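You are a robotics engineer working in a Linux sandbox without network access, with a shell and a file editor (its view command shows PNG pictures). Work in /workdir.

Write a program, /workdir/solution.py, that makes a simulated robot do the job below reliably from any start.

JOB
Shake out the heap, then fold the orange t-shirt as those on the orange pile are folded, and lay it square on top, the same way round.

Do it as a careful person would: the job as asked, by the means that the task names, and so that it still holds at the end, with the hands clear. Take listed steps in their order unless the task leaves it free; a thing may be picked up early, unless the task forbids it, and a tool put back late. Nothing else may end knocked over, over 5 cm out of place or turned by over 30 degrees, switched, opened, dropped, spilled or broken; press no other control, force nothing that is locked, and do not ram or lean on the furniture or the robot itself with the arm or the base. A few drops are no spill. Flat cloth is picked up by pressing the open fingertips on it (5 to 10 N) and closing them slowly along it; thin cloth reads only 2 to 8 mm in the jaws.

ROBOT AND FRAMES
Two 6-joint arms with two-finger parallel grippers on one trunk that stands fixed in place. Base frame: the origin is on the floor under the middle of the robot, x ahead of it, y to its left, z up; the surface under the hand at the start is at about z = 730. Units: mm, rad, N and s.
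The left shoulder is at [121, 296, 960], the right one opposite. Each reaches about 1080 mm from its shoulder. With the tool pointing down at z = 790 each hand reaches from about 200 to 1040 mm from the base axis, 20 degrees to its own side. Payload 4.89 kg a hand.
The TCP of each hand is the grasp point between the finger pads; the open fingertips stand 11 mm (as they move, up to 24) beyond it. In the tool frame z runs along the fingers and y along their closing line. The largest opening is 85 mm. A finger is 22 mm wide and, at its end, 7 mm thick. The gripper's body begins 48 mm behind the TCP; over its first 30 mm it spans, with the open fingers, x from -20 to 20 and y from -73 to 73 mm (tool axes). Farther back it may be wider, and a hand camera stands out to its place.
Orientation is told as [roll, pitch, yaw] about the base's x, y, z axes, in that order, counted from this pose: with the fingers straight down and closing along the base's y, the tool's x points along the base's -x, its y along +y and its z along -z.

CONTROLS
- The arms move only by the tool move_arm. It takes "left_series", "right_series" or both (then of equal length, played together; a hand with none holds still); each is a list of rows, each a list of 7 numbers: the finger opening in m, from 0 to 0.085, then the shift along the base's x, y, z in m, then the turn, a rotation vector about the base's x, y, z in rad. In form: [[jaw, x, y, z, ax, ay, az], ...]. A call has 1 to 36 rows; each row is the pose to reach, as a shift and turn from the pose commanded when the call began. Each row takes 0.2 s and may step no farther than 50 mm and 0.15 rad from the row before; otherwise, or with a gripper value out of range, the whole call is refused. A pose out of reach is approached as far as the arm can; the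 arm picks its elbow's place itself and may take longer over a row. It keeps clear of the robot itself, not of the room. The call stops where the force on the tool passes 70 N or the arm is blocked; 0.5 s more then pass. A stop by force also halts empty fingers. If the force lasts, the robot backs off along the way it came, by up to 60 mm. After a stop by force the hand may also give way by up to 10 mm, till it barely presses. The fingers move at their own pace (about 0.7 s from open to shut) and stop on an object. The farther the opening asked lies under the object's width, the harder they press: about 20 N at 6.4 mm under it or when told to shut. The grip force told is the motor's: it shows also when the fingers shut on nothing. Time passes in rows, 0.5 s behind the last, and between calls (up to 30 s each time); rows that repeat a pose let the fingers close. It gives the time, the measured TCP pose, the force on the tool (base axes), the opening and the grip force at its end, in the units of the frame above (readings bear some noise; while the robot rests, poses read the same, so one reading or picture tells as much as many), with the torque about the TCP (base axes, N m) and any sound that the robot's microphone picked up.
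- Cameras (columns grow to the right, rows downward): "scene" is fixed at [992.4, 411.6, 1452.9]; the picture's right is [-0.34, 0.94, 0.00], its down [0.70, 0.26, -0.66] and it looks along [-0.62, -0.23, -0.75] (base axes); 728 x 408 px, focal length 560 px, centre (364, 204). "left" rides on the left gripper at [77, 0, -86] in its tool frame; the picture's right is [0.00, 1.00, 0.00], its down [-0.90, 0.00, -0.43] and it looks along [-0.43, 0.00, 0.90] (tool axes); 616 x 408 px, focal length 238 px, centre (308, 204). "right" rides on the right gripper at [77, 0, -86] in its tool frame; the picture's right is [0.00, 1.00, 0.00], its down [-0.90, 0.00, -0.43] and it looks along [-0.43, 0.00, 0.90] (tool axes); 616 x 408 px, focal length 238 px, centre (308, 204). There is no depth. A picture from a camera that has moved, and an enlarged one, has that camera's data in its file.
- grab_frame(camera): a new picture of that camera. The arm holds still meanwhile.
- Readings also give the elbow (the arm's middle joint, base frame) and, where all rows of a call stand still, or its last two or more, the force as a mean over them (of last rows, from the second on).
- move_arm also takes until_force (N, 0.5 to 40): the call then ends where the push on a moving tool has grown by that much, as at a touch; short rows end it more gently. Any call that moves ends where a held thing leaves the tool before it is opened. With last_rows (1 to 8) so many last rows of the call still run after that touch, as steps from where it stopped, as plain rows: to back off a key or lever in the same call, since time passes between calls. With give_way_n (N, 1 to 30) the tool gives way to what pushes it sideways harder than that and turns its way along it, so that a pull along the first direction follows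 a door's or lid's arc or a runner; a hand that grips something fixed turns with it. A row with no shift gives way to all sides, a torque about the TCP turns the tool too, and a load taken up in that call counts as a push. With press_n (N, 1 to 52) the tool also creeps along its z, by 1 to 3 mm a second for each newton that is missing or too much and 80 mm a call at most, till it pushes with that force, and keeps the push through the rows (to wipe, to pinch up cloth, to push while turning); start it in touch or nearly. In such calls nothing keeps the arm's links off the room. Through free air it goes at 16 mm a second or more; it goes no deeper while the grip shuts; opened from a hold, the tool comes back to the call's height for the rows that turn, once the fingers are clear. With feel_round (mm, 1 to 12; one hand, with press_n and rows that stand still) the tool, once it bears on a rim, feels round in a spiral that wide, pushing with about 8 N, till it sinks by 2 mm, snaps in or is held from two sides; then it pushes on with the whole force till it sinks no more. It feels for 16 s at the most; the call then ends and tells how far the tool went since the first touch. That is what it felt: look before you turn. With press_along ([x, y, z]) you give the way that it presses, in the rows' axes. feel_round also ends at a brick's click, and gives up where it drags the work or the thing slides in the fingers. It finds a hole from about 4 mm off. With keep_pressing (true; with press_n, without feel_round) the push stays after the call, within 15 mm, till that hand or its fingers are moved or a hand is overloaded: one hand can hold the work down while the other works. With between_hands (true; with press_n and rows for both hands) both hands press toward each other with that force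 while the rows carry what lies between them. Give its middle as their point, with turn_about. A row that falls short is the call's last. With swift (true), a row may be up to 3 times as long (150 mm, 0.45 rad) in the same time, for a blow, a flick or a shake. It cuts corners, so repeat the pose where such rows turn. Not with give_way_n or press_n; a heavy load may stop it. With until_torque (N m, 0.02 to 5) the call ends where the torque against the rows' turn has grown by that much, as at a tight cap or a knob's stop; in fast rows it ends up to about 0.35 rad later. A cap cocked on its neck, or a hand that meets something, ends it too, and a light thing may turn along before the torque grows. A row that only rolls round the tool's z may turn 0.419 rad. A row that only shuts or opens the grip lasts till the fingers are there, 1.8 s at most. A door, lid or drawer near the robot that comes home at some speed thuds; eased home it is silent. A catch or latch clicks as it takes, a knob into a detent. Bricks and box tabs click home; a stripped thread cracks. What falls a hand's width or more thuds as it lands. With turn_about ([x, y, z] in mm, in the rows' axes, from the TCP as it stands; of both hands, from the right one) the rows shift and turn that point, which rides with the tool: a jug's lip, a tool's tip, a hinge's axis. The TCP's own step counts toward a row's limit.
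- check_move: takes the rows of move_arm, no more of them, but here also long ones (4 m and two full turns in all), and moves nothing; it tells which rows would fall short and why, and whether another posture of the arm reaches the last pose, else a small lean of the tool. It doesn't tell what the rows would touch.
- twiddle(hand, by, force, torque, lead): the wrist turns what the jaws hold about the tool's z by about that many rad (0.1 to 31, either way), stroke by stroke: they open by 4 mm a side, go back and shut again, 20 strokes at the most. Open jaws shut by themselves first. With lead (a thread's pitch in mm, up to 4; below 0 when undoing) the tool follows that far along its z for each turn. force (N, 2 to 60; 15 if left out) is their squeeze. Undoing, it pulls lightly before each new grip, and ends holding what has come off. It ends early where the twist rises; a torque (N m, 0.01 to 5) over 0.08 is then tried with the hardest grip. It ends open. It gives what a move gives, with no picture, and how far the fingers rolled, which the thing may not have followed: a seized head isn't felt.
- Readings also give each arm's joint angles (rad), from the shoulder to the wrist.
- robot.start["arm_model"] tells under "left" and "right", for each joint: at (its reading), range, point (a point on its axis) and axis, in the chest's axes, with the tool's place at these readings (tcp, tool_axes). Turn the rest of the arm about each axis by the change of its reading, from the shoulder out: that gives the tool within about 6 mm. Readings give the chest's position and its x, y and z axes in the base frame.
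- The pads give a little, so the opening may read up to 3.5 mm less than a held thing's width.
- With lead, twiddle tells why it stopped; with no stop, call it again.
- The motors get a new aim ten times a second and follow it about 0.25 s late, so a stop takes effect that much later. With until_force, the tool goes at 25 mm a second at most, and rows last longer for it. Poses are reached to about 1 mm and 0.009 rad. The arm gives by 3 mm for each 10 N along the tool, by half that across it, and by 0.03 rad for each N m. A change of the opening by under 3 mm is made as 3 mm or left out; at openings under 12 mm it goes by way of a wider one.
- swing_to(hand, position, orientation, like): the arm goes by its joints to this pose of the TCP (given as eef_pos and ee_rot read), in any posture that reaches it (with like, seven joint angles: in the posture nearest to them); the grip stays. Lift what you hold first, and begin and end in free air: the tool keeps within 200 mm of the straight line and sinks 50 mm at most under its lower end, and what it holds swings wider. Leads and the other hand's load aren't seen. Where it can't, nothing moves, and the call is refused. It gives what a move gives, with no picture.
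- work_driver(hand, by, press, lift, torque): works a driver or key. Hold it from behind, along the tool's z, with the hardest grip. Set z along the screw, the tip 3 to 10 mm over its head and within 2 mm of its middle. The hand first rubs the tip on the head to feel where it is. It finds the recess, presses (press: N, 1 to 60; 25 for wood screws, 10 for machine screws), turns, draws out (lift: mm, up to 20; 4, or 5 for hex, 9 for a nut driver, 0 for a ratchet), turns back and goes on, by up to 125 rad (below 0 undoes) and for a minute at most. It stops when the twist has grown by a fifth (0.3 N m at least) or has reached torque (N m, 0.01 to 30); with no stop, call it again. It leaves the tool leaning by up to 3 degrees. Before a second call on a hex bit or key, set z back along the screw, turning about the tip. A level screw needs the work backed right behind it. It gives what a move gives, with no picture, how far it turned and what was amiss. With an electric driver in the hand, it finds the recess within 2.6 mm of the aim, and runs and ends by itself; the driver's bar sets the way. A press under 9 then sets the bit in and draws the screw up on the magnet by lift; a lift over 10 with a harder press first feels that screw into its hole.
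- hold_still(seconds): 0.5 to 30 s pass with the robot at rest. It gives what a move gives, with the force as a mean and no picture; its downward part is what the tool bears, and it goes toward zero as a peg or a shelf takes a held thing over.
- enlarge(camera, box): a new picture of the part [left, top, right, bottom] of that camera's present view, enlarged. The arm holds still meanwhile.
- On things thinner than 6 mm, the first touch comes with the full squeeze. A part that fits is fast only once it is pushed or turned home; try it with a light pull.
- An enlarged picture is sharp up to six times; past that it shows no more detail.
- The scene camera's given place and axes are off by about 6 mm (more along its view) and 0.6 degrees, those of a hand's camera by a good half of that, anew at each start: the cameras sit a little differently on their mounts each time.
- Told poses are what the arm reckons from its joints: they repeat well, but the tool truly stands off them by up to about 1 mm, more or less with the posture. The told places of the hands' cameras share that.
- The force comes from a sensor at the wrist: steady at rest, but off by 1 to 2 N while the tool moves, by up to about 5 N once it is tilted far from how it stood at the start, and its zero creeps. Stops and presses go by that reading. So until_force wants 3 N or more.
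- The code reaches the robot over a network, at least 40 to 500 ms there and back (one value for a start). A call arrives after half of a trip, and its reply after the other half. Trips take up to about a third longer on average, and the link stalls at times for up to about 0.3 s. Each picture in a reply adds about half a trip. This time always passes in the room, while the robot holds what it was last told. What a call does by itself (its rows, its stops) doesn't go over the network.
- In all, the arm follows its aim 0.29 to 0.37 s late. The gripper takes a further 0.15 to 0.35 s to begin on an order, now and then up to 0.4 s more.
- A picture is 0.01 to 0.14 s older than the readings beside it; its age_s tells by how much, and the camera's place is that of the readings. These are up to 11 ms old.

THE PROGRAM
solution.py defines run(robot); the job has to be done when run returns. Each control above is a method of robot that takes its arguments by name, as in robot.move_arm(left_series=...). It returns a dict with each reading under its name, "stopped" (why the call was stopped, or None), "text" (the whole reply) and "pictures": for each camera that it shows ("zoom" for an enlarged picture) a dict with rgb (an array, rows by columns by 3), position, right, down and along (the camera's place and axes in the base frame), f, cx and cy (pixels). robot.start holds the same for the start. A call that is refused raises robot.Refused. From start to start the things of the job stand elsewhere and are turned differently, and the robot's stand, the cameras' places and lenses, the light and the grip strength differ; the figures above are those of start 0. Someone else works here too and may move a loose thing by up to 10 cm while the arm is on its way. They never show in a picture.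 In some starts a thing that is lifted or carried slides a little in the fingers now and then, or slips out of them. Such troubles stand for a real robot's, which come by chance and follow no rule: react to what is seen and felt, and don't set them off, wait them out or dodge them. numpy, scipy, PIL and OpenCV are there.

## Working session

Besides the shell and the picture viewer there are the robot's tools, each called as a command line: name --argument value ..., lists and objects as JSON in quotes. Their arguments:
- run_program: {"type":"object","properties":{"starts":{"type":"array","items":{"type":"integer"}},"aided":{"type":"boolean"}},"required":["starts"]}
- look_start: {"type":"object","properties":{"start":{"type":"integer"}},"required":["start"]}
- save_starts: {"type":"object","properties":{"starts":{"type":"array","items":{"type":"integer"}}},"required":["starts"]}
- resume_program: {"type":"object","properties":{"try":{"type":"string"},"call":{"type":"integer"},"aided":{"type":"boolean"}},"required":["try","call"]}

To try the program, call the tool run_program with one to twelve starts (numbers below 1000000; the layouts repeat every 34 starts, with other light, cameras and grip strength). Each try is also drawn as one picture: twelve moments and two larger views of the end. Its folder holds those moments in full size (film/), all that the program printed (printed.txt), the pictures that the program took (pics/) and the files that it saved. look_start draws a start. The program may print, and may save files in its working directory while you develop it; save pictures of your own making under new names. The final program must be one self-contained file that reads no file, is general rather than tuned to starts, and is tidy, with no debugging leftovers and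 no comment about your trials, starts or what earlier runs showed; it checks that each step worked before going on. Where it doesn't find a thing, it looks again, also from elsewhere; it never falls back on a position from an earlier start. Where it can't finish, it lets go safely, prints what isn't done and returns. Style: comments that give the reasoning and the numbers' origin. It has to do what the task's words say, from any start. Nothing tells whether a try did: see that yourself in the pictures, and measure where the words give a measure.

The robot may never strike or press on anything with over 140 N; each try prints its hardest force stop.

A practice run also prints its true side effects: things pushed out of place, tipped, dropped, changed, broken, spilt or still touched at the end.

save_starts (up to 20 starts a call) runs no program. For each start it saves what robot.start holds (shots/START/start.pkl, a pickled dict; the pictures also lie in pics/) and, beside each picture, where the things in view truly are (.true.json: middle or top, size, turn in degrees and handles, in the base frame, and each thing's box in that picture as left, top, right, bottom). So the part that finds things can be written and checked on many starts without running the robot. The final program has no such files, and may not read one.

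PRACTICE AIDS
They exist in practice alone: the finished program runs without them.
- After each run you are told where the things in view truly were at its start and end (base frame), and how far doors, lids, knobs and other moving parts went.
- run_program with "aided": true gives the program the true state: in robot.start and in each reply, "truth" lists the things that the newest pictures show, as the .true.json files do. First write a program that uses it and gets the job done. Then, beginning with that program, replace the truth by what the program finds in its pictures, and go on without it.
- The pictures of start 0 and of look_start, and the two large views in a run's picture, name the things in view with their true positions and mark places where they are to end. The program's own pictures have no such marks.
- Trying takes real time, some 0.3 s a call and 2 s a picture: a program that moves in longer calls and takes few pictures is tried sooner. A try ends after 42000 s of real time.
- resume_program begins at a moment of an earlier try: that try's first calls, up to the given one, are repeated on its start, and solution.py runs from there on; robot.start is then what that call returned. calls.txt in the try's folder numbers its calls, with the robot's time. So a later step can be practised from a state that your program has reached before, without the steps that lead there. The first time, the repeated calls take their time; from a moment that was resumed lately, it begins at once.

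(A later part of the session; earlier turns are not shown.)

```bash
cd /workdir; cat src/c_sight.py
```

```text
# ---------------------------------------------------------------- seeing

# Pictures are redrawn as seen from straight above, on a grid that covers all that the arms reach.
CELL = 2.0
GRID = np.stack(np.meshgrid(np.arange(150, 1100, CELL), np.arange(-360, 900, CELL), indexing="ij"), -1)
CAMERA_TILT = 0.44  # a hand's camera looks toward the fingers by so many rad
WIDE_BOX, CLOSE_BOX = [100, 0, 516, 276], [188, 124, 428, 283]  # the open fingers only reach into their corners


def top_view(picture, height, image):
    """image (in the picture's pixels) on GRID, true for what lies at that height; 0 outside the picture."""
    rays = np.dstack([GRID, np.full(GRID.shape[:2], TABLE_Z + height)]) - picture["position"]
    scale = picture["f"] / np.maximum(rays @ picture["along"], 1.0)
    column = picture["cx"] - 0.5 + scale * (rays @ picture["right"])
    row = picture["cy"] - 0.5 + scale * (rays @ picture["down"])
    return cv2.remap(image, column.astype(np.float32), row.astype(np.float32), cv2.INTER_LINEAR)


def colours(picture, height):
    """The top view's red, green and blue, with the colour cast taken out by the grey of the table."""
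    rgb = np.moveaxis(top_view(picture, height, cv2.GaussianBlur(picture["rgb"], (0, 0), 0.8)).astype(float), -1, 0)
    grey = (rgb.min(0) > 0.7 * rgb.max(0)) & (rgb.max(0) > 60) & (rgb.max(0) < 240)
    cast = np.median(rgb[:, grey] / rgb[1, grey], axis=1) if grey.any() else np.ones(3)
    return np.where(rgb < 250, rgb / cast[:, None, None], rgb)


def is_orange(r, g, b):
    """By ratios, which hold in light and shade (about r : g : b = 10 : 5 : 2.5) until the sun clips the red."""
    return ((r > 28) & (r - b > 0.42 * r) & (g - b > 0.10 * (r - b)) & (r - g > 0.2 * (r - b))
            | (r > 235) & (r - b > 52))


def patches(mask):
    """The mask's connected patches, the largest first, without threads and without the gaps that the print leaves."""
    filled = ndimage.binary_fill_holes(ndimage.binary_closing(mask, iterations=3))
    labels, _ = ndimage.label(ndimage.binary_opening(filled, np.ones((4, 4))))
    sizes = np.bincount(labels.ravel())[1:]
    return [labels == k + 1 for k in np.argsort(-sizes)[:4] if sizes[k] * CELL ** 2 > 1500]


def table_edge(picture, axis, start):
    """Going down that axis of GRID from start, the first straight border that is not the mat's or a shirt's."""
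    r, g, b = rgb = colours(picture, 0)
    ignored = ndimage.binary_dilation((g > 1.2 * r) | (r > 2.4 * b) & (r > 120) | (rgb.sum(0) == 0), iterations=4)
    level = np.log(rgb + 10)
    step = np.abs(np.roll(level, 2, axis + 1) - np.roll(level, -2, axis + 1)).max(0)
    along = GRID[..., 1 - axis]
    band = (abs(along - start[1 - axis]) < 260) & ~ignored
    share = ((step > 0.16) & band).sum(1 - axis) / np.maximum(band.sum(1 - axis), 200)
    places = GRID[..., axis].max(1 - axis)
    found = places[(share > 0.6) & (places < start[axis])]
    return found.max() - 3 if len(found) else None


class Outline:
    """A patch of orange cloth: its points, its rim, the points of white print on it and its shading."""

    def __init__(self, mask, rgb):
        inner = ndimage.binary_erosion(mask, iterations=4)
        self.points = GRID[mask]
        self.rim = GRID[mask & ~ndimage.binary_erosion(mask)]
        self.print = GRID[inner & (rgb.min(0) > 0.68 * rgb.max(0)) & ~is_orange(*rgb)]
        self.shade = np.where(inner, np.log(rgb[1] + 10), 0)
        self.area = len(self.points) * CELL ** 2
        self.face_up = len(self.print) * CELL ** 2 > 1200  # the whole print has 6000 mm2

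    def extreme(self, toward):
        return self.rim[np.argmax(self.rim @ toward)]

    def outward(self, tip):
        return unit(tip - self.points[distance(self.points, tip) < 45].mean(0))

    def is_corner(self, tip):
        """A straight edge fills half of a circle round it, a square corner a quarter."""
        return (distance(self.points, tip) < 40).sum() * CELL ** 2 < 0.40 * math.pi * 40 ** 2

    def ends(self):
        hull = cv2.convexHull(self.rim.astype(np.float32))[:, 0].astype(float)
        spans = distance(hull[:, None], hull)
        return hull[list(np.unravel_index(spans.argmax(), spans.shape))]

    def box(self, toward):
        """The least rectangle round it: middle, the axis nearest to toward, length and width, share filled."""
        middle, _, degrees = cv2.minAreaRect(self.rim.astype(np.float32))
        axis = max((direction(math.radians(degrees + 90 * k)) for k in range(4)), key=lambda a: a @ toward)
        length, width = np.ptp(self.rim @ axis) + CELL, np.ptp(self.rim @ across(axis)) + CELL
        return np.array(middle, float), axis, length, width, self.area / (length * width)

    def edge_at(self, point, toward):
        """Where the line through point along toward leaves the cloth."""
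        offsets = self.points - point
        on_line = abs(offsets @ across(toward)) < 5
        if not on_line.any():
            raise Setback("the shirt is not where its outline leads one to expect")
        return point + toward * (offsets[on_line] @ toward).max()

    def hem(self):
        """The hem's two corners and the direction to the collar, if the hem lies open; else None.

        No other part of the shirt ends in a rectangle as wide as the body and 150 mm deep.
        """
        points, best, most = self.points[::3], None, 0.86
        for angle in np.arange(0, 2 * math.pi, 0.05):
            up = direction(angle)
            depth, side = points @ up - (self.rim @ up).min(), points @ across(up)
            width = np.ptp(side[depth < 150])
            filled = 3 * CELL ** 2 * (depth < 150).sum() / (150 * max(width, 1))
            if abs(width - SHIRT_WIDTH) < 48 and filled > most:
                best, most = up, filled
        if best is None:
            return None
        end = self.rim[self.rim @ best < (self.rim @ best).min() + 150]
        return [end[np.argmax(end @ (side * across(best) - best))] for side in (1, -1)], best

    def sleeve_on_top(self, hem_middle, up):
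        """Where a sleeve lies on the body: at the end of a side seam, which shows as a thin dark line; or None."""
        feet, slants, depths = np.meshgrid(np.arange(-130, 131, 1.5), np.arange(-0.2, 0.21, 0.01),
                                           np.arange(30, 230, 4), indexing="ij")
        lines = hem_middle + depths[..., None] * up + (feet + slants * depths)[..., None] * across(up)

        def shade(points):
            return ndimage.map_coordinates(self.shade, np.moveaxis(points - GRID[0, 0], -1, 0) / CELL, order=1)

        contrast = np.minimum(shade(lines + 6 * across(up)), shade(lines - 6 * across(up))) - shade(lines)
        sleeves = lines[:, :, -1] + 90 * up  # a sleeve spans 255 to 370 mm from the hem
        on_body = np.minimum(shade(sleeves + 12 * across(up)), shade(sleeves - 12 * across(up))) > 1
        # A seam is about 6 % darker than the cloth all along; a wrinkle's shadow is so only in parts.
        darkness = np.percentile(contrast, 20, axis=-1) * on_body
        self.dark = darkness.max()  # DEV
        return sleeves.reshape(-1, 2)[darkness.argmax()] if darkness.max() > 0.015 else None

    def collar(self, hem_middle, up):
        """Fits the line of collar and shoulders: the middle of the collar's points, its axis, the mean misfit."""
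        sides = np.arange(-120, 121, 4)
        fits = []
        for turn in np.arange(-0.24, 0.25, 0.04):
            axis = direction(heading(up) + turn)
            origin = hem_middle + SHIRT_LENGTH * up
            bins = np.clip(np.round((self.rim - origin) @ across(axis) / 4).astype(int) + 50, 0, 100)
            skyline = np.full(101, -200.0)
            np.maximum.at(skyline, bins, (self.rim - origin) @ axis)
            for shift in range(-64, 65, 4):
                misses = skyline[(sides + shift) // 4 + 50] + shoulder_drop(sides)
                level = np.median(misses)
                fits.append((np.abs(misses - level).mean(), origin + shift * across(axis) + level * axis, axis))
        misfit, middle, axis = min(fits, key=lambda fit: fit[0])
        return middle, axis, misfit

    def laid_flat(self, corners, up):
        """The collar's middle and axis if the shirt has its full size and its print in the middle; else None."""
        middle = np.mean(corners, 0)
        collar, axis, misfit = self.collar(middle, up)
        print_off = abs((self.print.mean(0) - middle) @ across(unit(collar - middle))) if self.face_up else 0
        # Drooping sleeves hide up to 8 % of the area, and pinched corners curl in by up to 12 mm each.
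        whole = (self.area > 0.89 * SHIRT_AREA and distance(collar, middle) > SHIRT_LENGTH - 16
                 and distance(*corners) > SHIRT_WIDTH - 30)
        log("hem", corners[0], corners[1], "collar", collar, "misfit", misfit, "length", distance(collar, middle), self.face_up, "off", float(print_off), whole)  # DEV
        return (collar, axis) if whole and misfit < 5 and print_off < 15 else None


def shoulder_drop(side):
    """How far the shirt's top edge lies under the collar's points, which stand 48 mm from the middle."""
    return np.where(np.abs(side) < 48, 10 * (1 - (side / 48) ** 2), 0.5 * (np.abs(side) - 48))


class Pile(namedtuple("Pile", "middle axis length width height print_middle")):
    """The pile's outline; its axis points to the collar."""

    def hides(self, picture, height, margin):
        """The cells of a top view for that height which the pile covers, grown by margin."""
        corners = self.middle + np.array([
            i * (self.length / 2 + margin) * self.axis + j * (self.width / 2 + margin) * across(self.axis)
            for i in (1, -1) for j in (1, -1)])
        eye, rise = picture["position"][:2], picture["position"][2] - TABLE_Z
        seen = np.vstack([eye + (corners - eye) * (rise - height) / (rise - level) for level in (0, self.height)])
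        cells = np.round((seen - GRID[0, 0]) / CELL)[:, ::-1].astype(np.int32)
        return cv2.fillConvexPoly(np.zeros(GRID.shape[:2], np.uint8), cv2.convexHull(cells), 1) > 0

    def gap_to(self, point):
        offsets = abs(np.array([self.axis, across(self.axis)]) @ (point - self.middle))
        return np.linalg.norm(np.maximum(offsets - (self.length / 2, self.width / 2), 0))

    def beside(self, point):
        """point, moved to the left till open fingers there (up to 35 mm from it) stay off the pile."""
        while self.gap_to(point) < 42:
            point = point + 2 * LEFT
        return point

    def left_edge(self):
        return self.middle[1] + (self.length * abs(self.axis[1]) + self.width * abs(self.axis[0])) / 2
```

```bash
cd /workdir; cat src/a_head.py src/b_arms.py; cat dev/roll.py; cat dev/build.sh
```

```text
"""Shake out the orange t-shirt, fold it like those on the pile and lay it on top.

1. Survey: the table's edges, the pile (place, turn, height) and the free lane to its left.
2. Shake out: a cloth that hangs from one point has a corner lowest, and one that hangs from two
   corners lays itself open when it is drawn down onto the table. That is repeated until the hem
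   shows; hung from its hem, the shirt comes to lie flat, and it is laid with the print up.
3. Fold: lifted along one fold line, the shirt drops that side behind it and is laid on its face.
   The other side is folded over, then the hem is folded up to the collar.
4. Stack: the pack is lifted by its fold and drawn onto the pile with the print up.

Every step is checked in the jaws and in a picture; a spoilt fold is shaken out again.
Lengths are in mm, in the base frame; a height is counted from the table.
"""
import math
import pickle  # DEV
import time  # DEV
import traceback  # DEV
from collections import namedtuple
from contextlib import suppress

import cv2
import numpy as np
from scipy import ndimage
from scipy.spatial.transform import Rotation

HANDS = ("left", "right")
TABLE_Z = 730.0
UP = np.array([0.0, 0.0, 1.0])
AHEAD, LEFT = np.array([1.0, 0.0]), np.array([0.0, 1.0])

# The shirt, as measured flat: hem to collar points, width of the body, its middle line to a sleeve's tip, area.
SHIRT_LENGTH, SHIRT_WIDTH, SLEEVE_REACH, SHIRT_AREA = 427.0, 312.0, 238.0, 145000.0


class Setback(Exception):
    """A step did not work; the message tells what was seen or felt."""


def log(*a):  # DEV
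    with open("log.txt", "a") as f:  # DEV
        print(*[np.round(x, 1).tolist() if isinstance(x, (np.ndarray, float)) else x for x in a], file=f)  # DEV
  # DEV
  # DEV
def unit(v):
    return np.asarray(v, float) / max(np.linalg.norm(v), 1e-9)


def distance(a, b):
    return np.linalg.norm(np.subtract(a, b), axis=-1)


def wrap(angle):
    return (angle + math.pi) % (2 * math.pi) - math.pi


def heading(v):
    return math.atan2(v[1], v[0])


def direction(angle):
    return np.array([math.cos(angle), math.sin(angle)])


def across(v):
    return np.array([-v[1], v[0]])


def above(xy, height):
    return np.array([xy[0], xy[1], TABLE_Z + height])


# ---------------------------------------------------------------- the arms' shape

# A pose is that of the shut fingertips, which stand TIP beyond the TCP; None means "as before".
Pose = namedtuple("Pose", "tip rot jaw", defaults=(None, None, None))
TIP = 24.0
BASE = {"left": np.array([60.0, 420.0, 960.0]), "right": np.array([60.0, -420.0, 960.0])}


def tool(yaw, tilt=0.0, roll=0.0):
    """A hand that points down. Tilted, both fingertips stay level; rolled, one stands lower than the other."""
    return Rotation.from_euler("xyz", [roll, -tilt, yaw])


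def leant(rot, lean):
    """rot with the fingers swung toward the level vector lean, by its length in rad."""
    return Rotation.from_rotvec([lean[1], -lean[0], 0.0]) * rot


class Arm:
    """An arm as capsules, elbow up; the lengths are those of robot.start["arm_model"].

    The hands work as little as 140 mm apart, and the robot's own check lets grippers meet.
    """
    RADII = np.array([60, 60, 50, 55, 38, 40, 40, 40, 40, 20, 12, 20.0])
    GAPS = np.array([40, 40, 40, 48, 40, 40, 12, 12, 12, 12, 12, 12.0])  # the robot wants more room round its links

    def __init__(self, hand, tip, rot):
        ahead, closing, back = rot.as_matrix().T
        side = 1 if hand == "left" else -1
        shoulder = BASE[hand]
        wrist = tip + (242 + TIP) * back
        radius = max(distance(wrist[:2], shoulder[:2]), 135.0)
        self.heading = heading(wrist - shoulder) + side * math.asin(134 / radius)
        forward = np.array([*direction(self.heading), 0.0])
        inward = side * np.array([forward[1], -forward[0], 0.0])
        offset = unit(np.cross(side * inward, back))
        self.roll = math.atan2(offset @ closing, -offset @ ahead)  # the last joint, which stops at +-3.05
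        knuckle = wrist + 100 * offset
        level, rise = (knuckle - shoulder) @ forward, knuckle[2] - shoulder[2]
        span = math.hypot(level, rise)
        pitch = math.atan2(rise, level) + math.acos(min(1.0, (425 ** 2 + span ** 2 - 392 ** 2) / (2 * 425 * span)))
        elbow = shoulder + 425 * (math.cos(pitch) * forward + math.sin(pitch) * UP)
        camera = tip - 77 * ahead + (86 + TIP) * back
        self.links = np.array([
            (shoulder - 100 * UP, shoulder + 20 * UP), (shoulder + 38 * inward, shoulder + 158 * inward),
            (shoulder + 138 * inward, elbow + 138 * inward), (elbow + 27 * inward, elbow + 147 * inward),
            (elbow + 7 * inward, knuckle - 127 * inward), (knuckle - 147 * inward, knuckle - 7 * inward),
            (knuckle + 10 * offset, knuckle - 110 * offset), (wrist + 20 * back, wrist - 100 * back),
            (wrist - 100 * back, tip + 124 * back), (tip + 99 * back - 35 * closing, tip + 99 * back + 35 * closing),
            (tip + 74 * back, tip + 14 * back), (camera, camera)])
        # Under 0, the arm is stretched out, or its wrist is too near its own base or its stop.
        self.room = min(795 - span, radius - 195, self.gaps(self, slice(3))[:, 5:].min() - 45,
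                        150 * (2.92 - abs(self.roll)))

    def gaps(self, other, links=slice(None)):
        mine = self.links[links]
        points = mine[:, :1] + np.linspace(0, 1, 10)[:, None] * (mine[:, 1:] - mine[:, :1])
        along = other.links[:, 1] - other.links[:, 0]
        apart = points[:, :, None] - other.links[:, 0]
        share = np.clip((apart * along).sum(-1) / np.maximum((along * along).sum(-1), 1e-9), 0, 1)
        nearest = np.linalg.norm(apart - share[..., None] * along, axis=-1).min(1)
        return nearest - self.RADII[links, None] - self.RADII

    def clearance(self, other):
        return (self.gaps(other) - np.maximum.outer(self.GAPS, self.GAPS)).min()


def eased(poses, leans, margin):
    """Leans (hand -> level vector, starting from those given) that leave both arms margin to spare at their poses."""
    def arm(hand, lean):
        return Arm(hand, poses[hand].tip, leant(poses[hand].rot, lean))

    def strain(arms):
        return -sum(min(0.0, room - margin) for room in (
            arms["left"].room, arms["right"].room, arms["left"].clearance(arms["right"])))

    arms = {hand: arm(hand, leans.get(hand, (0, 0))) for hand in HANDS}
    least = strain(arms)
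    while least > 0:
        trials = [(hand, lean + 0.08 * step) for hand, lean in leans.items() for step in (AHEAD, -AHEAD, LEFT, -LEFT)]
        trials = [(hand, lean, {**arms, hand: arm(hand, lean)}) for hand, lean in trials if np.linalg.norm(lean) < 1.2]
        strains = [strain(trial[2]) for trial in trials]
        if not trials or min(strains) > max(least - 1, 0):
            break
        hand, lean, arms = trials[int(np.argmin(strains))]
        leans, least = {**leans, hand: lean}, min(strains)
    return leans


def choose_grips(spots, closings, turn=0.0, slew=0.6, scoop=0.0, least_yaw=-math.inf):
    """For each hand the (yaw, tilt, roll) that pinches most nearly upright and along the heading asked.

    The wrist must be left room to turn on by turn, to no less than least_yaw; scoop points the fingers toward that
    heading by so many rad. Gives None if the spots can't be reached together.
    """
    usable = {}
    for hand, spot in spots.items():
        options = sorted(
            (2 * abs(off) + 2.5 * tilt ** 2 + 0.5 * abs(tilt) + 0.05 * abs(yaw), (yaw, tilt, -side * scoop))
            for off in np.arange(-slew, slew + 0.01, 0.2) for tilt in np.arange(-0.7, 0.71, 0.1)
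            for side in (1, -1) for yaw in [wrap(closings[hand] + off + side * math.pi / 2)])
        usable[hand] = []
        for cost, grip in options:
            arm = Arm(hand, above(spot, 0), tool(*grip))
            turned = arm.roll + turn
            if arm.room > -5 and max(abs(arm.roll), abs(turned)) < 2.5 and arm.heading + turned > least_yaw:
                usable[hand].append((cost, grip, arm))
            if len(usable[hand]) >= (30 if len(spots) > 1 else 1):
                break
    if len(spots) == 1:
        return {hand: found[0][1] for hand, found in usable.items() if found} or None
    pairs = sorted(((a, b) for a in usable["left"] for b in usable["right"]), key=lambda ab: ab[0][0] + ab[1][0])
    return next(({"left": a[1], "right": b[1]} for a, b in pairs if a[2].clearance(b[2]) > 3), None)


# ---------------------------------------------------------------- moving

def between(start, end, count):
    """count even steps from one set of poses (hand -> Pose) to another."""
    turns = {hand: (end[hand].rot * start[hand].rot.inv()).as_rotvec() for hand in end}
    return [{hand: Pose(start[hand].tip + share * (end[hand].tip - start[hand].tip),
                        Rotation.from_rotvec(share * turns[hand]) * start[hand].rot,
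                        start[hand].jaw + share * (end[hand].jaw - start[hand].jaw)) for hand in end}
            for share in np.arange(1, count + 1) / count]


def rows_needed(start, end, pace, turn):
    return max(1, *(math.ceil(max(distance(end[hand].tip, start[hand].tip) / pace,
                                  (end[hand].rot * start[hand].rot.inv()).magnitude() / turn) - 1e-6) for hand in end))


class Hands:
    """Moves the hands through poses in the base frame, and remembers what they were last told."""

    def __init__(self, robot):
        self.robot = robot
        self.reply = robot.start
        self.pose = {hand: self.measured(hand, min(85.0, self.reply[hand + "_opening"])) for hand in HANDS}
        self.calls = 0  # DEV

    def measured(self, hand, jaw):
        rot = Rotation.from_euler("xyz", self.reply[hand + "_ee_rot"])
        return Pose(np.array(self.reply[hand + "_eef_pos"]) - TIP * rot.apply(UP), rot, jaw)

    def holds(self, hand):
        """Two layers of the shirt read 1.5 mm in the shut jaws, empty jaws 0."""
        return self.pose[hand].jaw < 1 and self.reply[hand + "_opening"] > 0.6

    def play(self, rows, **options):
        """Sends rows (each hand -> Pose) as they are; tells whether the arms could follow them to the end."""
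        def tcp(pose):
            return pose.tip + TIP * pose.rot.apply(UP)

        for first in range(0, len(rows), 36):
            chunk = rows[first:first + 36]
            series = {hand + "_series": [
                [float(v) for v in (row[hand].jaw / 1000, *(tcp(row[hand]) - tcp(self.pose[hand])) / 1000,
                                    *(row[hand].rot * self.pose[hand].rot.inv()).as_rotvec())]
                for row in chunk] for hand in chunk[0]}
            t, c = time.time(), self.reply["clock"]  # DEV
            self.reply = self.robot.move_arm(**series, **options)
            by_feel = "press_n" in options or "until_force" in options
            short = False
            for hand, aim in chunk[-1].items():
                got = self.measured(hand, aim.jaw)
                miss = distance(got.tip, aim.tip)
                self.pose[hand] = got if by_feel or self.reply["stopped"] or miss > 8 else aim
                short |= miss > 25
                if miss > 8 and not by_feel:  # DEV
                    log("   SHORT", hand, aim.tip, got.tip, self.reply["text"][-300:].replace("\n", "; "))  # DEV
            self.calls += 1  # DEV
            log("  call", self.calls, "t=%.1f dt=%.1f real %.0f" % (self.reply["clock"], self.reply["clock"] - c, time.time() - t), (self.reply["stopped"] or "")[:90], *["%s %s o=%.1f" % (h[0], self.measured(h, 0).tip.round().tolist(), self.reply[h + "_opening"]) for h in chunk[0]], *[np.array(self.reply[h + "_contact_force"]) for h in chunk[0] if by_feel])  # DEV
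            if self.reply["stopped"] and not by_feel:
                raise Setback(self.reply["stopped"])
            if short and not by_feel:
                return False
        return True

    def move(self, *steps, pace=45.0, **options):
        """Goes straight from step to step (hand -> Pose, and maybe "pace" in mm a row of 0.2 s).

        An empty step holds still for a row. The robot ends a call at a row that it can't reach; the rest of the
        way is then taken with more room to spare.
        """
        hands = [hand for hand in HANDS if any(hand in step for step in steps)]
        swift = max(step.get("pace", pace) for step in steps) > 45
        stride, turn = (140, 0.4) if swift else (46, 0.145)  # a row's limits, a little under those of move_arm
        path = [{hand: self.pose[hand] for hand in hands}]
        for step in steps:
            last = path[-1]
            aim = {hand: Pose(*(old if new is None else new for new, old in zip(step.get(hand, Pose()), last[hand])))
                   for hand in hands}
            path += between(last, aim, rows_needed(last, aim, step.get("pace", pace), 0.85 * turn))
        path = path[1:]
        for margin in (0, 20, 40):
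            if self.play(self.leaning(path, stride, turn, margin), **(dict(options, swift=True) if swift else options)):
                return
            path = path[np.argmin([sum(distance(row[hand].tip, self.pose[hand].tip) for hand in row) for row in path]):]
        raise Setback("an arm fell short of its aim")

    def leaning(self, path, stride, turn, margin):
        """The path with the hands leant where reach or the other arm asks for it.

        Wide open fingers near the table are left as they are, since they have to stay level.
        """
        rows, leans, before = [], {}, {hand: self.pose[hand] for hand in path[0]}
        for row in path:
            if any(distance(pose.tip, before[hand].tip) > 0.1 for hand, pose in row.items()):
                free = {hand: 0.8 * leans.get(hand, np.zeros(2)) for hand, pose in row.items()
                        if pose.jaw <= 30 or pose.tip[2] > TABLE_Z + 45}
                leans = eased({**self.pose, **row}, free, margin)
            row = {hand: pose._replace(rot=leant(pose.rot, leans.get(hand, (0, 0)))) for hand, pose in row.items()}
            rows += between(before, row, rows_needed(before, row, stride, turn))
            before = row
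        return rows

    def way_to(self, aims):
        """Steps that take empty hands up and over to aims, turning by the side where the wrist has no stop."""
        half = {}
        for hand, aim in aims.items():
            now = self.pose[hand]
            start, end = Arm(hand, now.tip, now.rot), Arm(hand, aim.tip, aim.rot)
            tip = (now.tip + aim.tip) / 2
            half[hand] = Pose(above(tip, max(tip[2] - TABLE_Z, 150)),  # the bottles stand up to 115 high
                              tool((start.heading + start.roll + end.heading + end.roll) / 2))
        rise = {hand: Pose(above(pose.tip, 120)) for hand, pose in self.pose.items() if pose.tip[2] < TABLE_Z + 100}
        return [dict(step, pace=125) for step in (rise, half, aims) if step]

    def pinch(self, spots, grips, jaw=40.0, thickness=4.0):
        """Presses the open fingers on the cloth at spots (hand -> xy) and shuts them; tries up to three times."""
        def over(hands, height, jaw):
            # Shutting lengthens the fingers, so the open ones touch 13 mm lower, along the tool's own axis.
            return {hand: Pose(above(spots[hand], thickness + 11 * abs(math.sin(grips[hand][1])))
                               + height * tool(*grips[hand]).apply(UP), tool(*grips[hand]), jaw) for hand in hands}

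        self.move(*self.way_to(over(spots, 115, jaw)), over(spots, 30, jaw), over(spots, 6, jaw), pace=100)
        empty = list(spots)
        for attempt in range(3):
            if attempt:
                jaw += 10
                self.move(over(empty, 14, 0), over(empty, 14, jaw), over(empty, 6, jaw))
            self.play([{hand: self.pose[hand]._replace(jaw=opening) for hand in empty}
                       for opening in [jaw] * 4 + [0.0]], press_n=7)
            empty = [hand for hand in empty if not self.holds(hand)]
            if not empty:
                return
        raise Setback("the fingers shut on nothing")

    def carry(self, *steps, **options):
        """Moves as move does, and makes sure that no hand has lost its cloth on the way."""
        holding = [hand for hand in HANDS if self.holds(hand)]
        self.move(*steps, **options)
        if not all(self.holds(hand) for hand in holding):
            raise Setback("the shirt slipped out of the fingers")

    def let_go(self, onward=np.zeros(2), jaw=30, rise=4):
        """Opens the shut hands and draws them on and up, so that they comb the pinched edge flat."""
        shut = {hand: pose for hand, pose in self.pose.items() if pose.jaw < 1}
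        if shut:
            self.move({hand: Pose(jaw=jaw) for hand in shut},
                      {hand: Pose(pose.tip + [*(30 * onward), rise]) for hand, pose in shut.items()},
                      {hand: Pose(pose.tip + [*(50 * onward), 55]) for hand, pose in shut.items()}, pace=30)


class Span:
    """Both hands on a level line, holding cloth; it is moved and turned about its middle as one."""

    def __init__(self, hands, grips):
        left, right = (hands.pose[hand].tip[:2] for hand in HANDS)
        self.middle, self.gap, self.angle = (left + right) / 2, distance(left, right), heading(left - right)
        self.yaws = {hand: grips[hand][0] for hand in HANDS}

    def at(self, middle, height, angle=math.pi / 2, lean=(0, 0)):
        """angle is the heading from the right hand to the left one."""
        turn = wrap(angle - self.angle)
        return {hand: Pose(above(middle + side * self.gap / 2 * direction(angle), height),
                           leant(tool(self.yaws[hand] + turn), lean)) for hand, side in zip(HANDS, (1, -1))}

    def hoist(self, middle, height, clear, angle=math.pi / 2):
        """Steps from where it was pinched to that place; it starts to turn at the height clear."""
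        turn = wrap(angle - self.angle)
        return [self.at(self.middle, 40, self.angle), self.at(self.middle, clear, self.angle)] + [
            self.at(self.middle + share * (middle - self.middle), clear + min(1, 1.5 * share) * (height - clear),
                    self.angle + share * turn) for share in (0.25, 0.5, 0.75, 1)]


def shakes(pose_at, height, drop, count):
    """Steps that jerk a hanging cloth down and up; pose_at gives the hands' poses for a height."""
    return [{}] + [dict(pose_at(height - dip), pace=140) for dip in (drop, 0)] * count + [{}]


import sys,pickle; sys.path.insert(0,'/workdir/dev')
from fin3 import *
m=load('solution.py')
def cases():
    for d,ns in (('runs/024_start352',(202,233,263,303,354,393)),('runs/024_start373',(145,200,243,288,318))):
        P=pics(d); j=job(m,P); pile=j.find_pile(P[3],41)
        for p in P:
            if p['n'] in ns: yield d[-3:]+' %d'%p['n'],j,pile,p
    for d in ('runs/020_start219','runs/020_start211','runs/022_start239','runs/022_start266'):
        P=[pickle.load(open(f,'rb')) for f in sorted(glob.glob(d+'/p[0-9]*.pkl'),key=lambda f:int(f.split('/p')[-1][:-4]))]
        for p in P:
            for k in ('position','right','down','along'): p[k]=np.array(p[k])
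        j=job(m,P); pile=j.find_pile(P[3],41)
        for n,p in enumerate(P[4:],5):
            if p['f']>500: continue
            f=j.outlines(p,5,pile.hides(p,5,6)); h=f and f[0].hem()
            if h and abs(h[1][0])>0.9 and 0.6<f[0].area/145000<0.89 and np.ptp(f[0].rim[:,1])<380: yield d[-3:]+' p%d'%n,j,pile,p
if __name__=='__main__':
  tiles=[]
  for name,j,pile,p in cases():
    s=j.outlines(p,5,pile.hides(p,5,6))[0]; c,up=s.hem(); mid=np.mean(c,0)
    a,b=np.meshgrid(np.arange(450,-20,-1.3),np.arange(200,-200,-1.3),indexing='ij')
    G=mid+a[...,None]*up+b[...,None]*m.across(up)
    rays=np.dstack([G,np.full(a.shape,735.)])-p['position']; sc=p['f']/(rays@p['along'])
    im=cv2.remap(p['rgb'],(p['cx']-.5+sc*(rays@p['right'])).astype(np.float32),(p['cy']-.5+sc*(rays@p['down'])).astype(np.float32),cv2.INTER_CUBIC)
    def px(q): return (int((200-(q-mid)@m.across(up))/1.3),int((450-(q-mid)@up)/1.3))
    q=s.sleeve_on_top(mid,up); name+=' %.3f'%s.dark
    if q is not None: cv2.circle(im,px(q),6,(0,0,255),2)
    cv2.putText(im,name,(3,20),0,0.7,(255,255,0),2); tiles.append(im)
  print(len(tiles)); tiles=[cv2.resize(t,None,fx=0.68,fy=0.68,interpolation=cv2.INTER_AREA) for t in tiles]
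  while len(tiles)%9: tiles.append(np.zeros_like(tiles[0]))
  cv2.imwrite('view/a.png',np.vstack([np.hstack(tiles[k:k+9]) for k in range(0,len(tiles),9)])[...,::-1])
#!/bin/bash
cd /workdir
cat src/a_head.py src/b_arms.py src/c_sight.py src/d_job.py > solution.py
if [ "$1" = final ]; then grep -v '# DEV$' solution.py | sed -e :a -e '/^\n*$/{$d;N;ba' -e '}' > /tmp/s.py; cp /tmp/s.py solution.py; fi
python3 -m py_compile solution.py && wc -l solution.py
```

```bash
cd /workdir; sed -n 268,345p src/d_job.py; cp src_024/solution.py solution.py; cat dev/fin3.py
```

```text
        hang = max(hang, 335)  # from the line of the sleeve tips down to the hem
        middle = np.array([640.0, self.pile.left_edge() + 225])
        span.gap -= 15
        self.hands.carry(*span.hoist(middle, hang + 50, 150), {}, pace=90)
        left, right = (self.hands.pose[hand].tip for hand in HANDS)
        self.hands.carry({"right": Pose(right - [0, max(560 - span.gap, 10), 0])}, pace=10, until_force=3.5)
        span.gap = distance(left, self.hands.pose["right"].tip) - 16
        middle[1] = min(middle[1], self.wall - 40 - span.gap / 2)
        log("taut", span.gap)  # DEV
        end = np.array([max(self.near + 70, 345), middle[1]])
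        self.draw_down(span, end, -AHEAD, hang, 40, [span.at(middle, hang + 50)] + shakes(
            lambda height: span.at(middle, height), hang + 50, 120, 2))
        return True

    def lay_by_hem(self, corners, up, turn_over):
        """Hangs the shirt from its hem and lays it flat.

        Pinched along the hem, the cloth leaves the fingers sideways and lies down as it was. To be turned
        over it must leave them straight down, so it is then pinched across the hem.
        """
        along = unit(corners[1] - corners[0])
        inset, closing = (15, up) if turn_over else (9, along)
        log("HEM", turn_over)  # DEV
        spots = [corners[0] + inset * along + 8 * up, corners[1] - inset * along + 8 * up]
        span = self.take_two(spots, [heading(closing)] * 2, 38)
        if span is None:
            return False
        # What was on top faces the way that up points, as turned with the span; drawn away from it, it stays on top.
        facing = direction(heading(up) + math.pi / 2 - span.angle)[0] * (-1 if turn_over else 1)
        edge = self.pile.left_edge()
        if facing < 0:
            way, end = AHEAD, np.array([max(self.near + 25, 295) + SHIRT_LENGTH, edge + 205])
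        else:
            way, end = -AHEAD, np.array([max(self.near + 70, 380), edge + 230])
        hang = SHIRT_LENGTH - 5
        middle = np.array([np.clip(end[0] - way[0] * hang, 430, 660), end[1]])
        span.gap = min(span.gap + 6, SHIRT_WIDTH)
        self.draw_down(span, end, way, hang, 35, span.hoist(middle, hang + 60, 200) + shakes(
            lambda height: span.at(middle, height), hang + 60, 110, 2))
        return True

    def put_down(self):
        """After a setback: lays what is still held out in the lane and frees the hands; tells if there was any."""
        holding = [hand for hand in HANDS if self.hands.holds(hand)][:1]
        idle = [hand for hand in HANDS if hand not in holding]
        try:
            self.hands.move({hand: Pose(jaw=40) for hand in idle}, {}, {},
                            {hand: Pose(above(pose.tip, max(pose.tip[2] - TABLE_Z, 110)))
                             for hand, pose in self.hands.pose.items()})
            if holding:
                self.hands.move(*self.hands.way_to({hand: PARKED[hand] for hand in idle}))
                self.lay_long(holding[0])
        except Setback:
            with suppress(Setback):
                self.hands.let_go()
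            return False
        return bool(holding)

    # ------------------------------------------------------------ folding

    def fold_width(self):
        """The folds open a little while the pack hangs, by 10 mm where it is held and 25 mm at its ends."""
        return self.pile.width - 16

    def find_crease(self, shirt, corners, collar, axis):
        """Spots and grips at both ends of the fold line on the table's right, and the axis; None if out of reach."""
        half = self.fold_width() / 2
        inner, outer = sorted(corners, key=lambda corner: -corner[1])
        along, side = unit(outer - inner), across(axis) * -np.sign(across(axis)[1])
        up = across(along) * np.sign(across(along) @ axis)
        # At the hem, front and back are not sewn together and may end 10 mm apart: the pinch has to take both.
        spots = {"left": shirt.edge_at(collar + half * side, axis) - 13 * axis,
                 "right": shirt.edge_at((inner + outer) / 2 + half * along, -up) + 22 * up}
        turn = wrap(math.pi / 2 - heading(spots["left"] - spots["right"]))
        grips = abs(axis[0]) > 0.8 and choose_grips(spots, {"left": heading(side), "right": heading(along)}, turn, 0.4)
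        return (spots, grips, axis) if grips else None

    def fold_first_side(self, spots, grips, axis):
"""Stripped runs: each check picture of the stack with the pile's earlier outline drawn on it, and the measures."""
import sys,glob,json,cv2,numpy as np,math,importlib.util
from PIL import Image
def load(f):
    spec=importlib.util.spec_from_file_location('sol',f); m=importlib.util.module_from_spec(spec); spec.loader.exec_module(m); return m
def pics(d):
    out=[]
    for f in sorted(glob.glob(d+'/pics/*_zoom.png'),key=lambda f:int(f.split('/')[-1].split('_')[0])):
        c={k:(np.array(v) if isinstance(v,list) else v) for k,v in json.load(open(f[:-3]+'json')).items()}
        c['rgb']=np.array(Image.open(f).convert('RGB')); c['n']=int(f.split('/')[-1].split('_')[0]); out.append(c)
    return out
def job(m,P):
    j=m.Job.__new__(m.Job); p=P[2]
    j.near=m.table_edge(p,0,(600,160)); j.right=m.table_edge(p,1,(600,260)) or -360
    return j
if __name__=='__main__':
  only_last=sys.argv[1]=='last'; tiles=[]
  for d in sys.argv[2:]:
    m=load(d+'/solution.py'); P=pics(d); j=job(m,P)
    for i,p in enumerate(P):
        if i>5 and p['f']>500 and P[i-1]['f']<500 and P[i-2]['f']>500 and (not only_last or i==len(P)-1):
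            pile=j.find_pile(P[i-2],41)
            if pile is None: continue
            s=j.outlines(p,53)[0]; fr=np.array([pile.axis,m.across(pile.axis)]); rim=(s.rim-pile.middle)@fr.T
            oh=np.array([rim.max(0),-rim.min(0)])-np.array([pile.length,pile.width])/2
            sh=fr@(s.print.mean(0)-pile.print_middle) if len(s.print) else np.zeros(2)
            sd=rim[abs(rim[:,0])<pile.length/2-30,1]; b=max(x.max()-np.median(x) for x in (sd[sd>0],-sd[sd<0]))
            print(d[5:],p['n'],'pile %.0fx%.0f'%(pile.length,pile.width),'overhang far,left,near,right',oh.ravel().round(1).tolist(),'shift',sh.round(1).tolist(),'bulge %.1f'%b)
            im=p['rgb'].copy()
            C=np.array([[*(pile.middle+a*(pile.length/2+4)*pile.axis+c*(pile.width/2+4)*m.across(pile.axis)),730+53] for a,c in ((1,1),(1,-1),(-1,-1),(-1,1))])-p['position']
            uv=np.c_[p['cx']+p['f']*(C@p['right'])/(C@p['along']),p['cy']+p['f']*(C@p['down'])/(C@p['along'])]
            cv2.polylines(im,[uv.round().astype(np.int32)],True,(0,255,255),1)
            im=im[:,104:512].copy(); cv2.putText(im,d[9:]+' %d'%p['n'],(5,20),0,0.7,(255,255,0),2); tiles.append(im)
  while len(tiles)%4: tiles.append(np.zeros_like(tiles[0]))
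  cv2.imwrite('view/a.png',np.vstack([np.hstack(tiles[k:k+4]) for k in range(0,len(tiles),4)])[...,::-1])
```

```bash
cd /workdir; sed -i 's/np.percentile(contrast, 20, axis=-1)/np.percentile(contrast, 38, axis=-1)/; s/darkness.max() > 0.015/darkness.max() > 0.018/' src/c_sight.py; bash dev/build.sh && python3 dev/roll.py
```

```text
1144 solution.py
35
```

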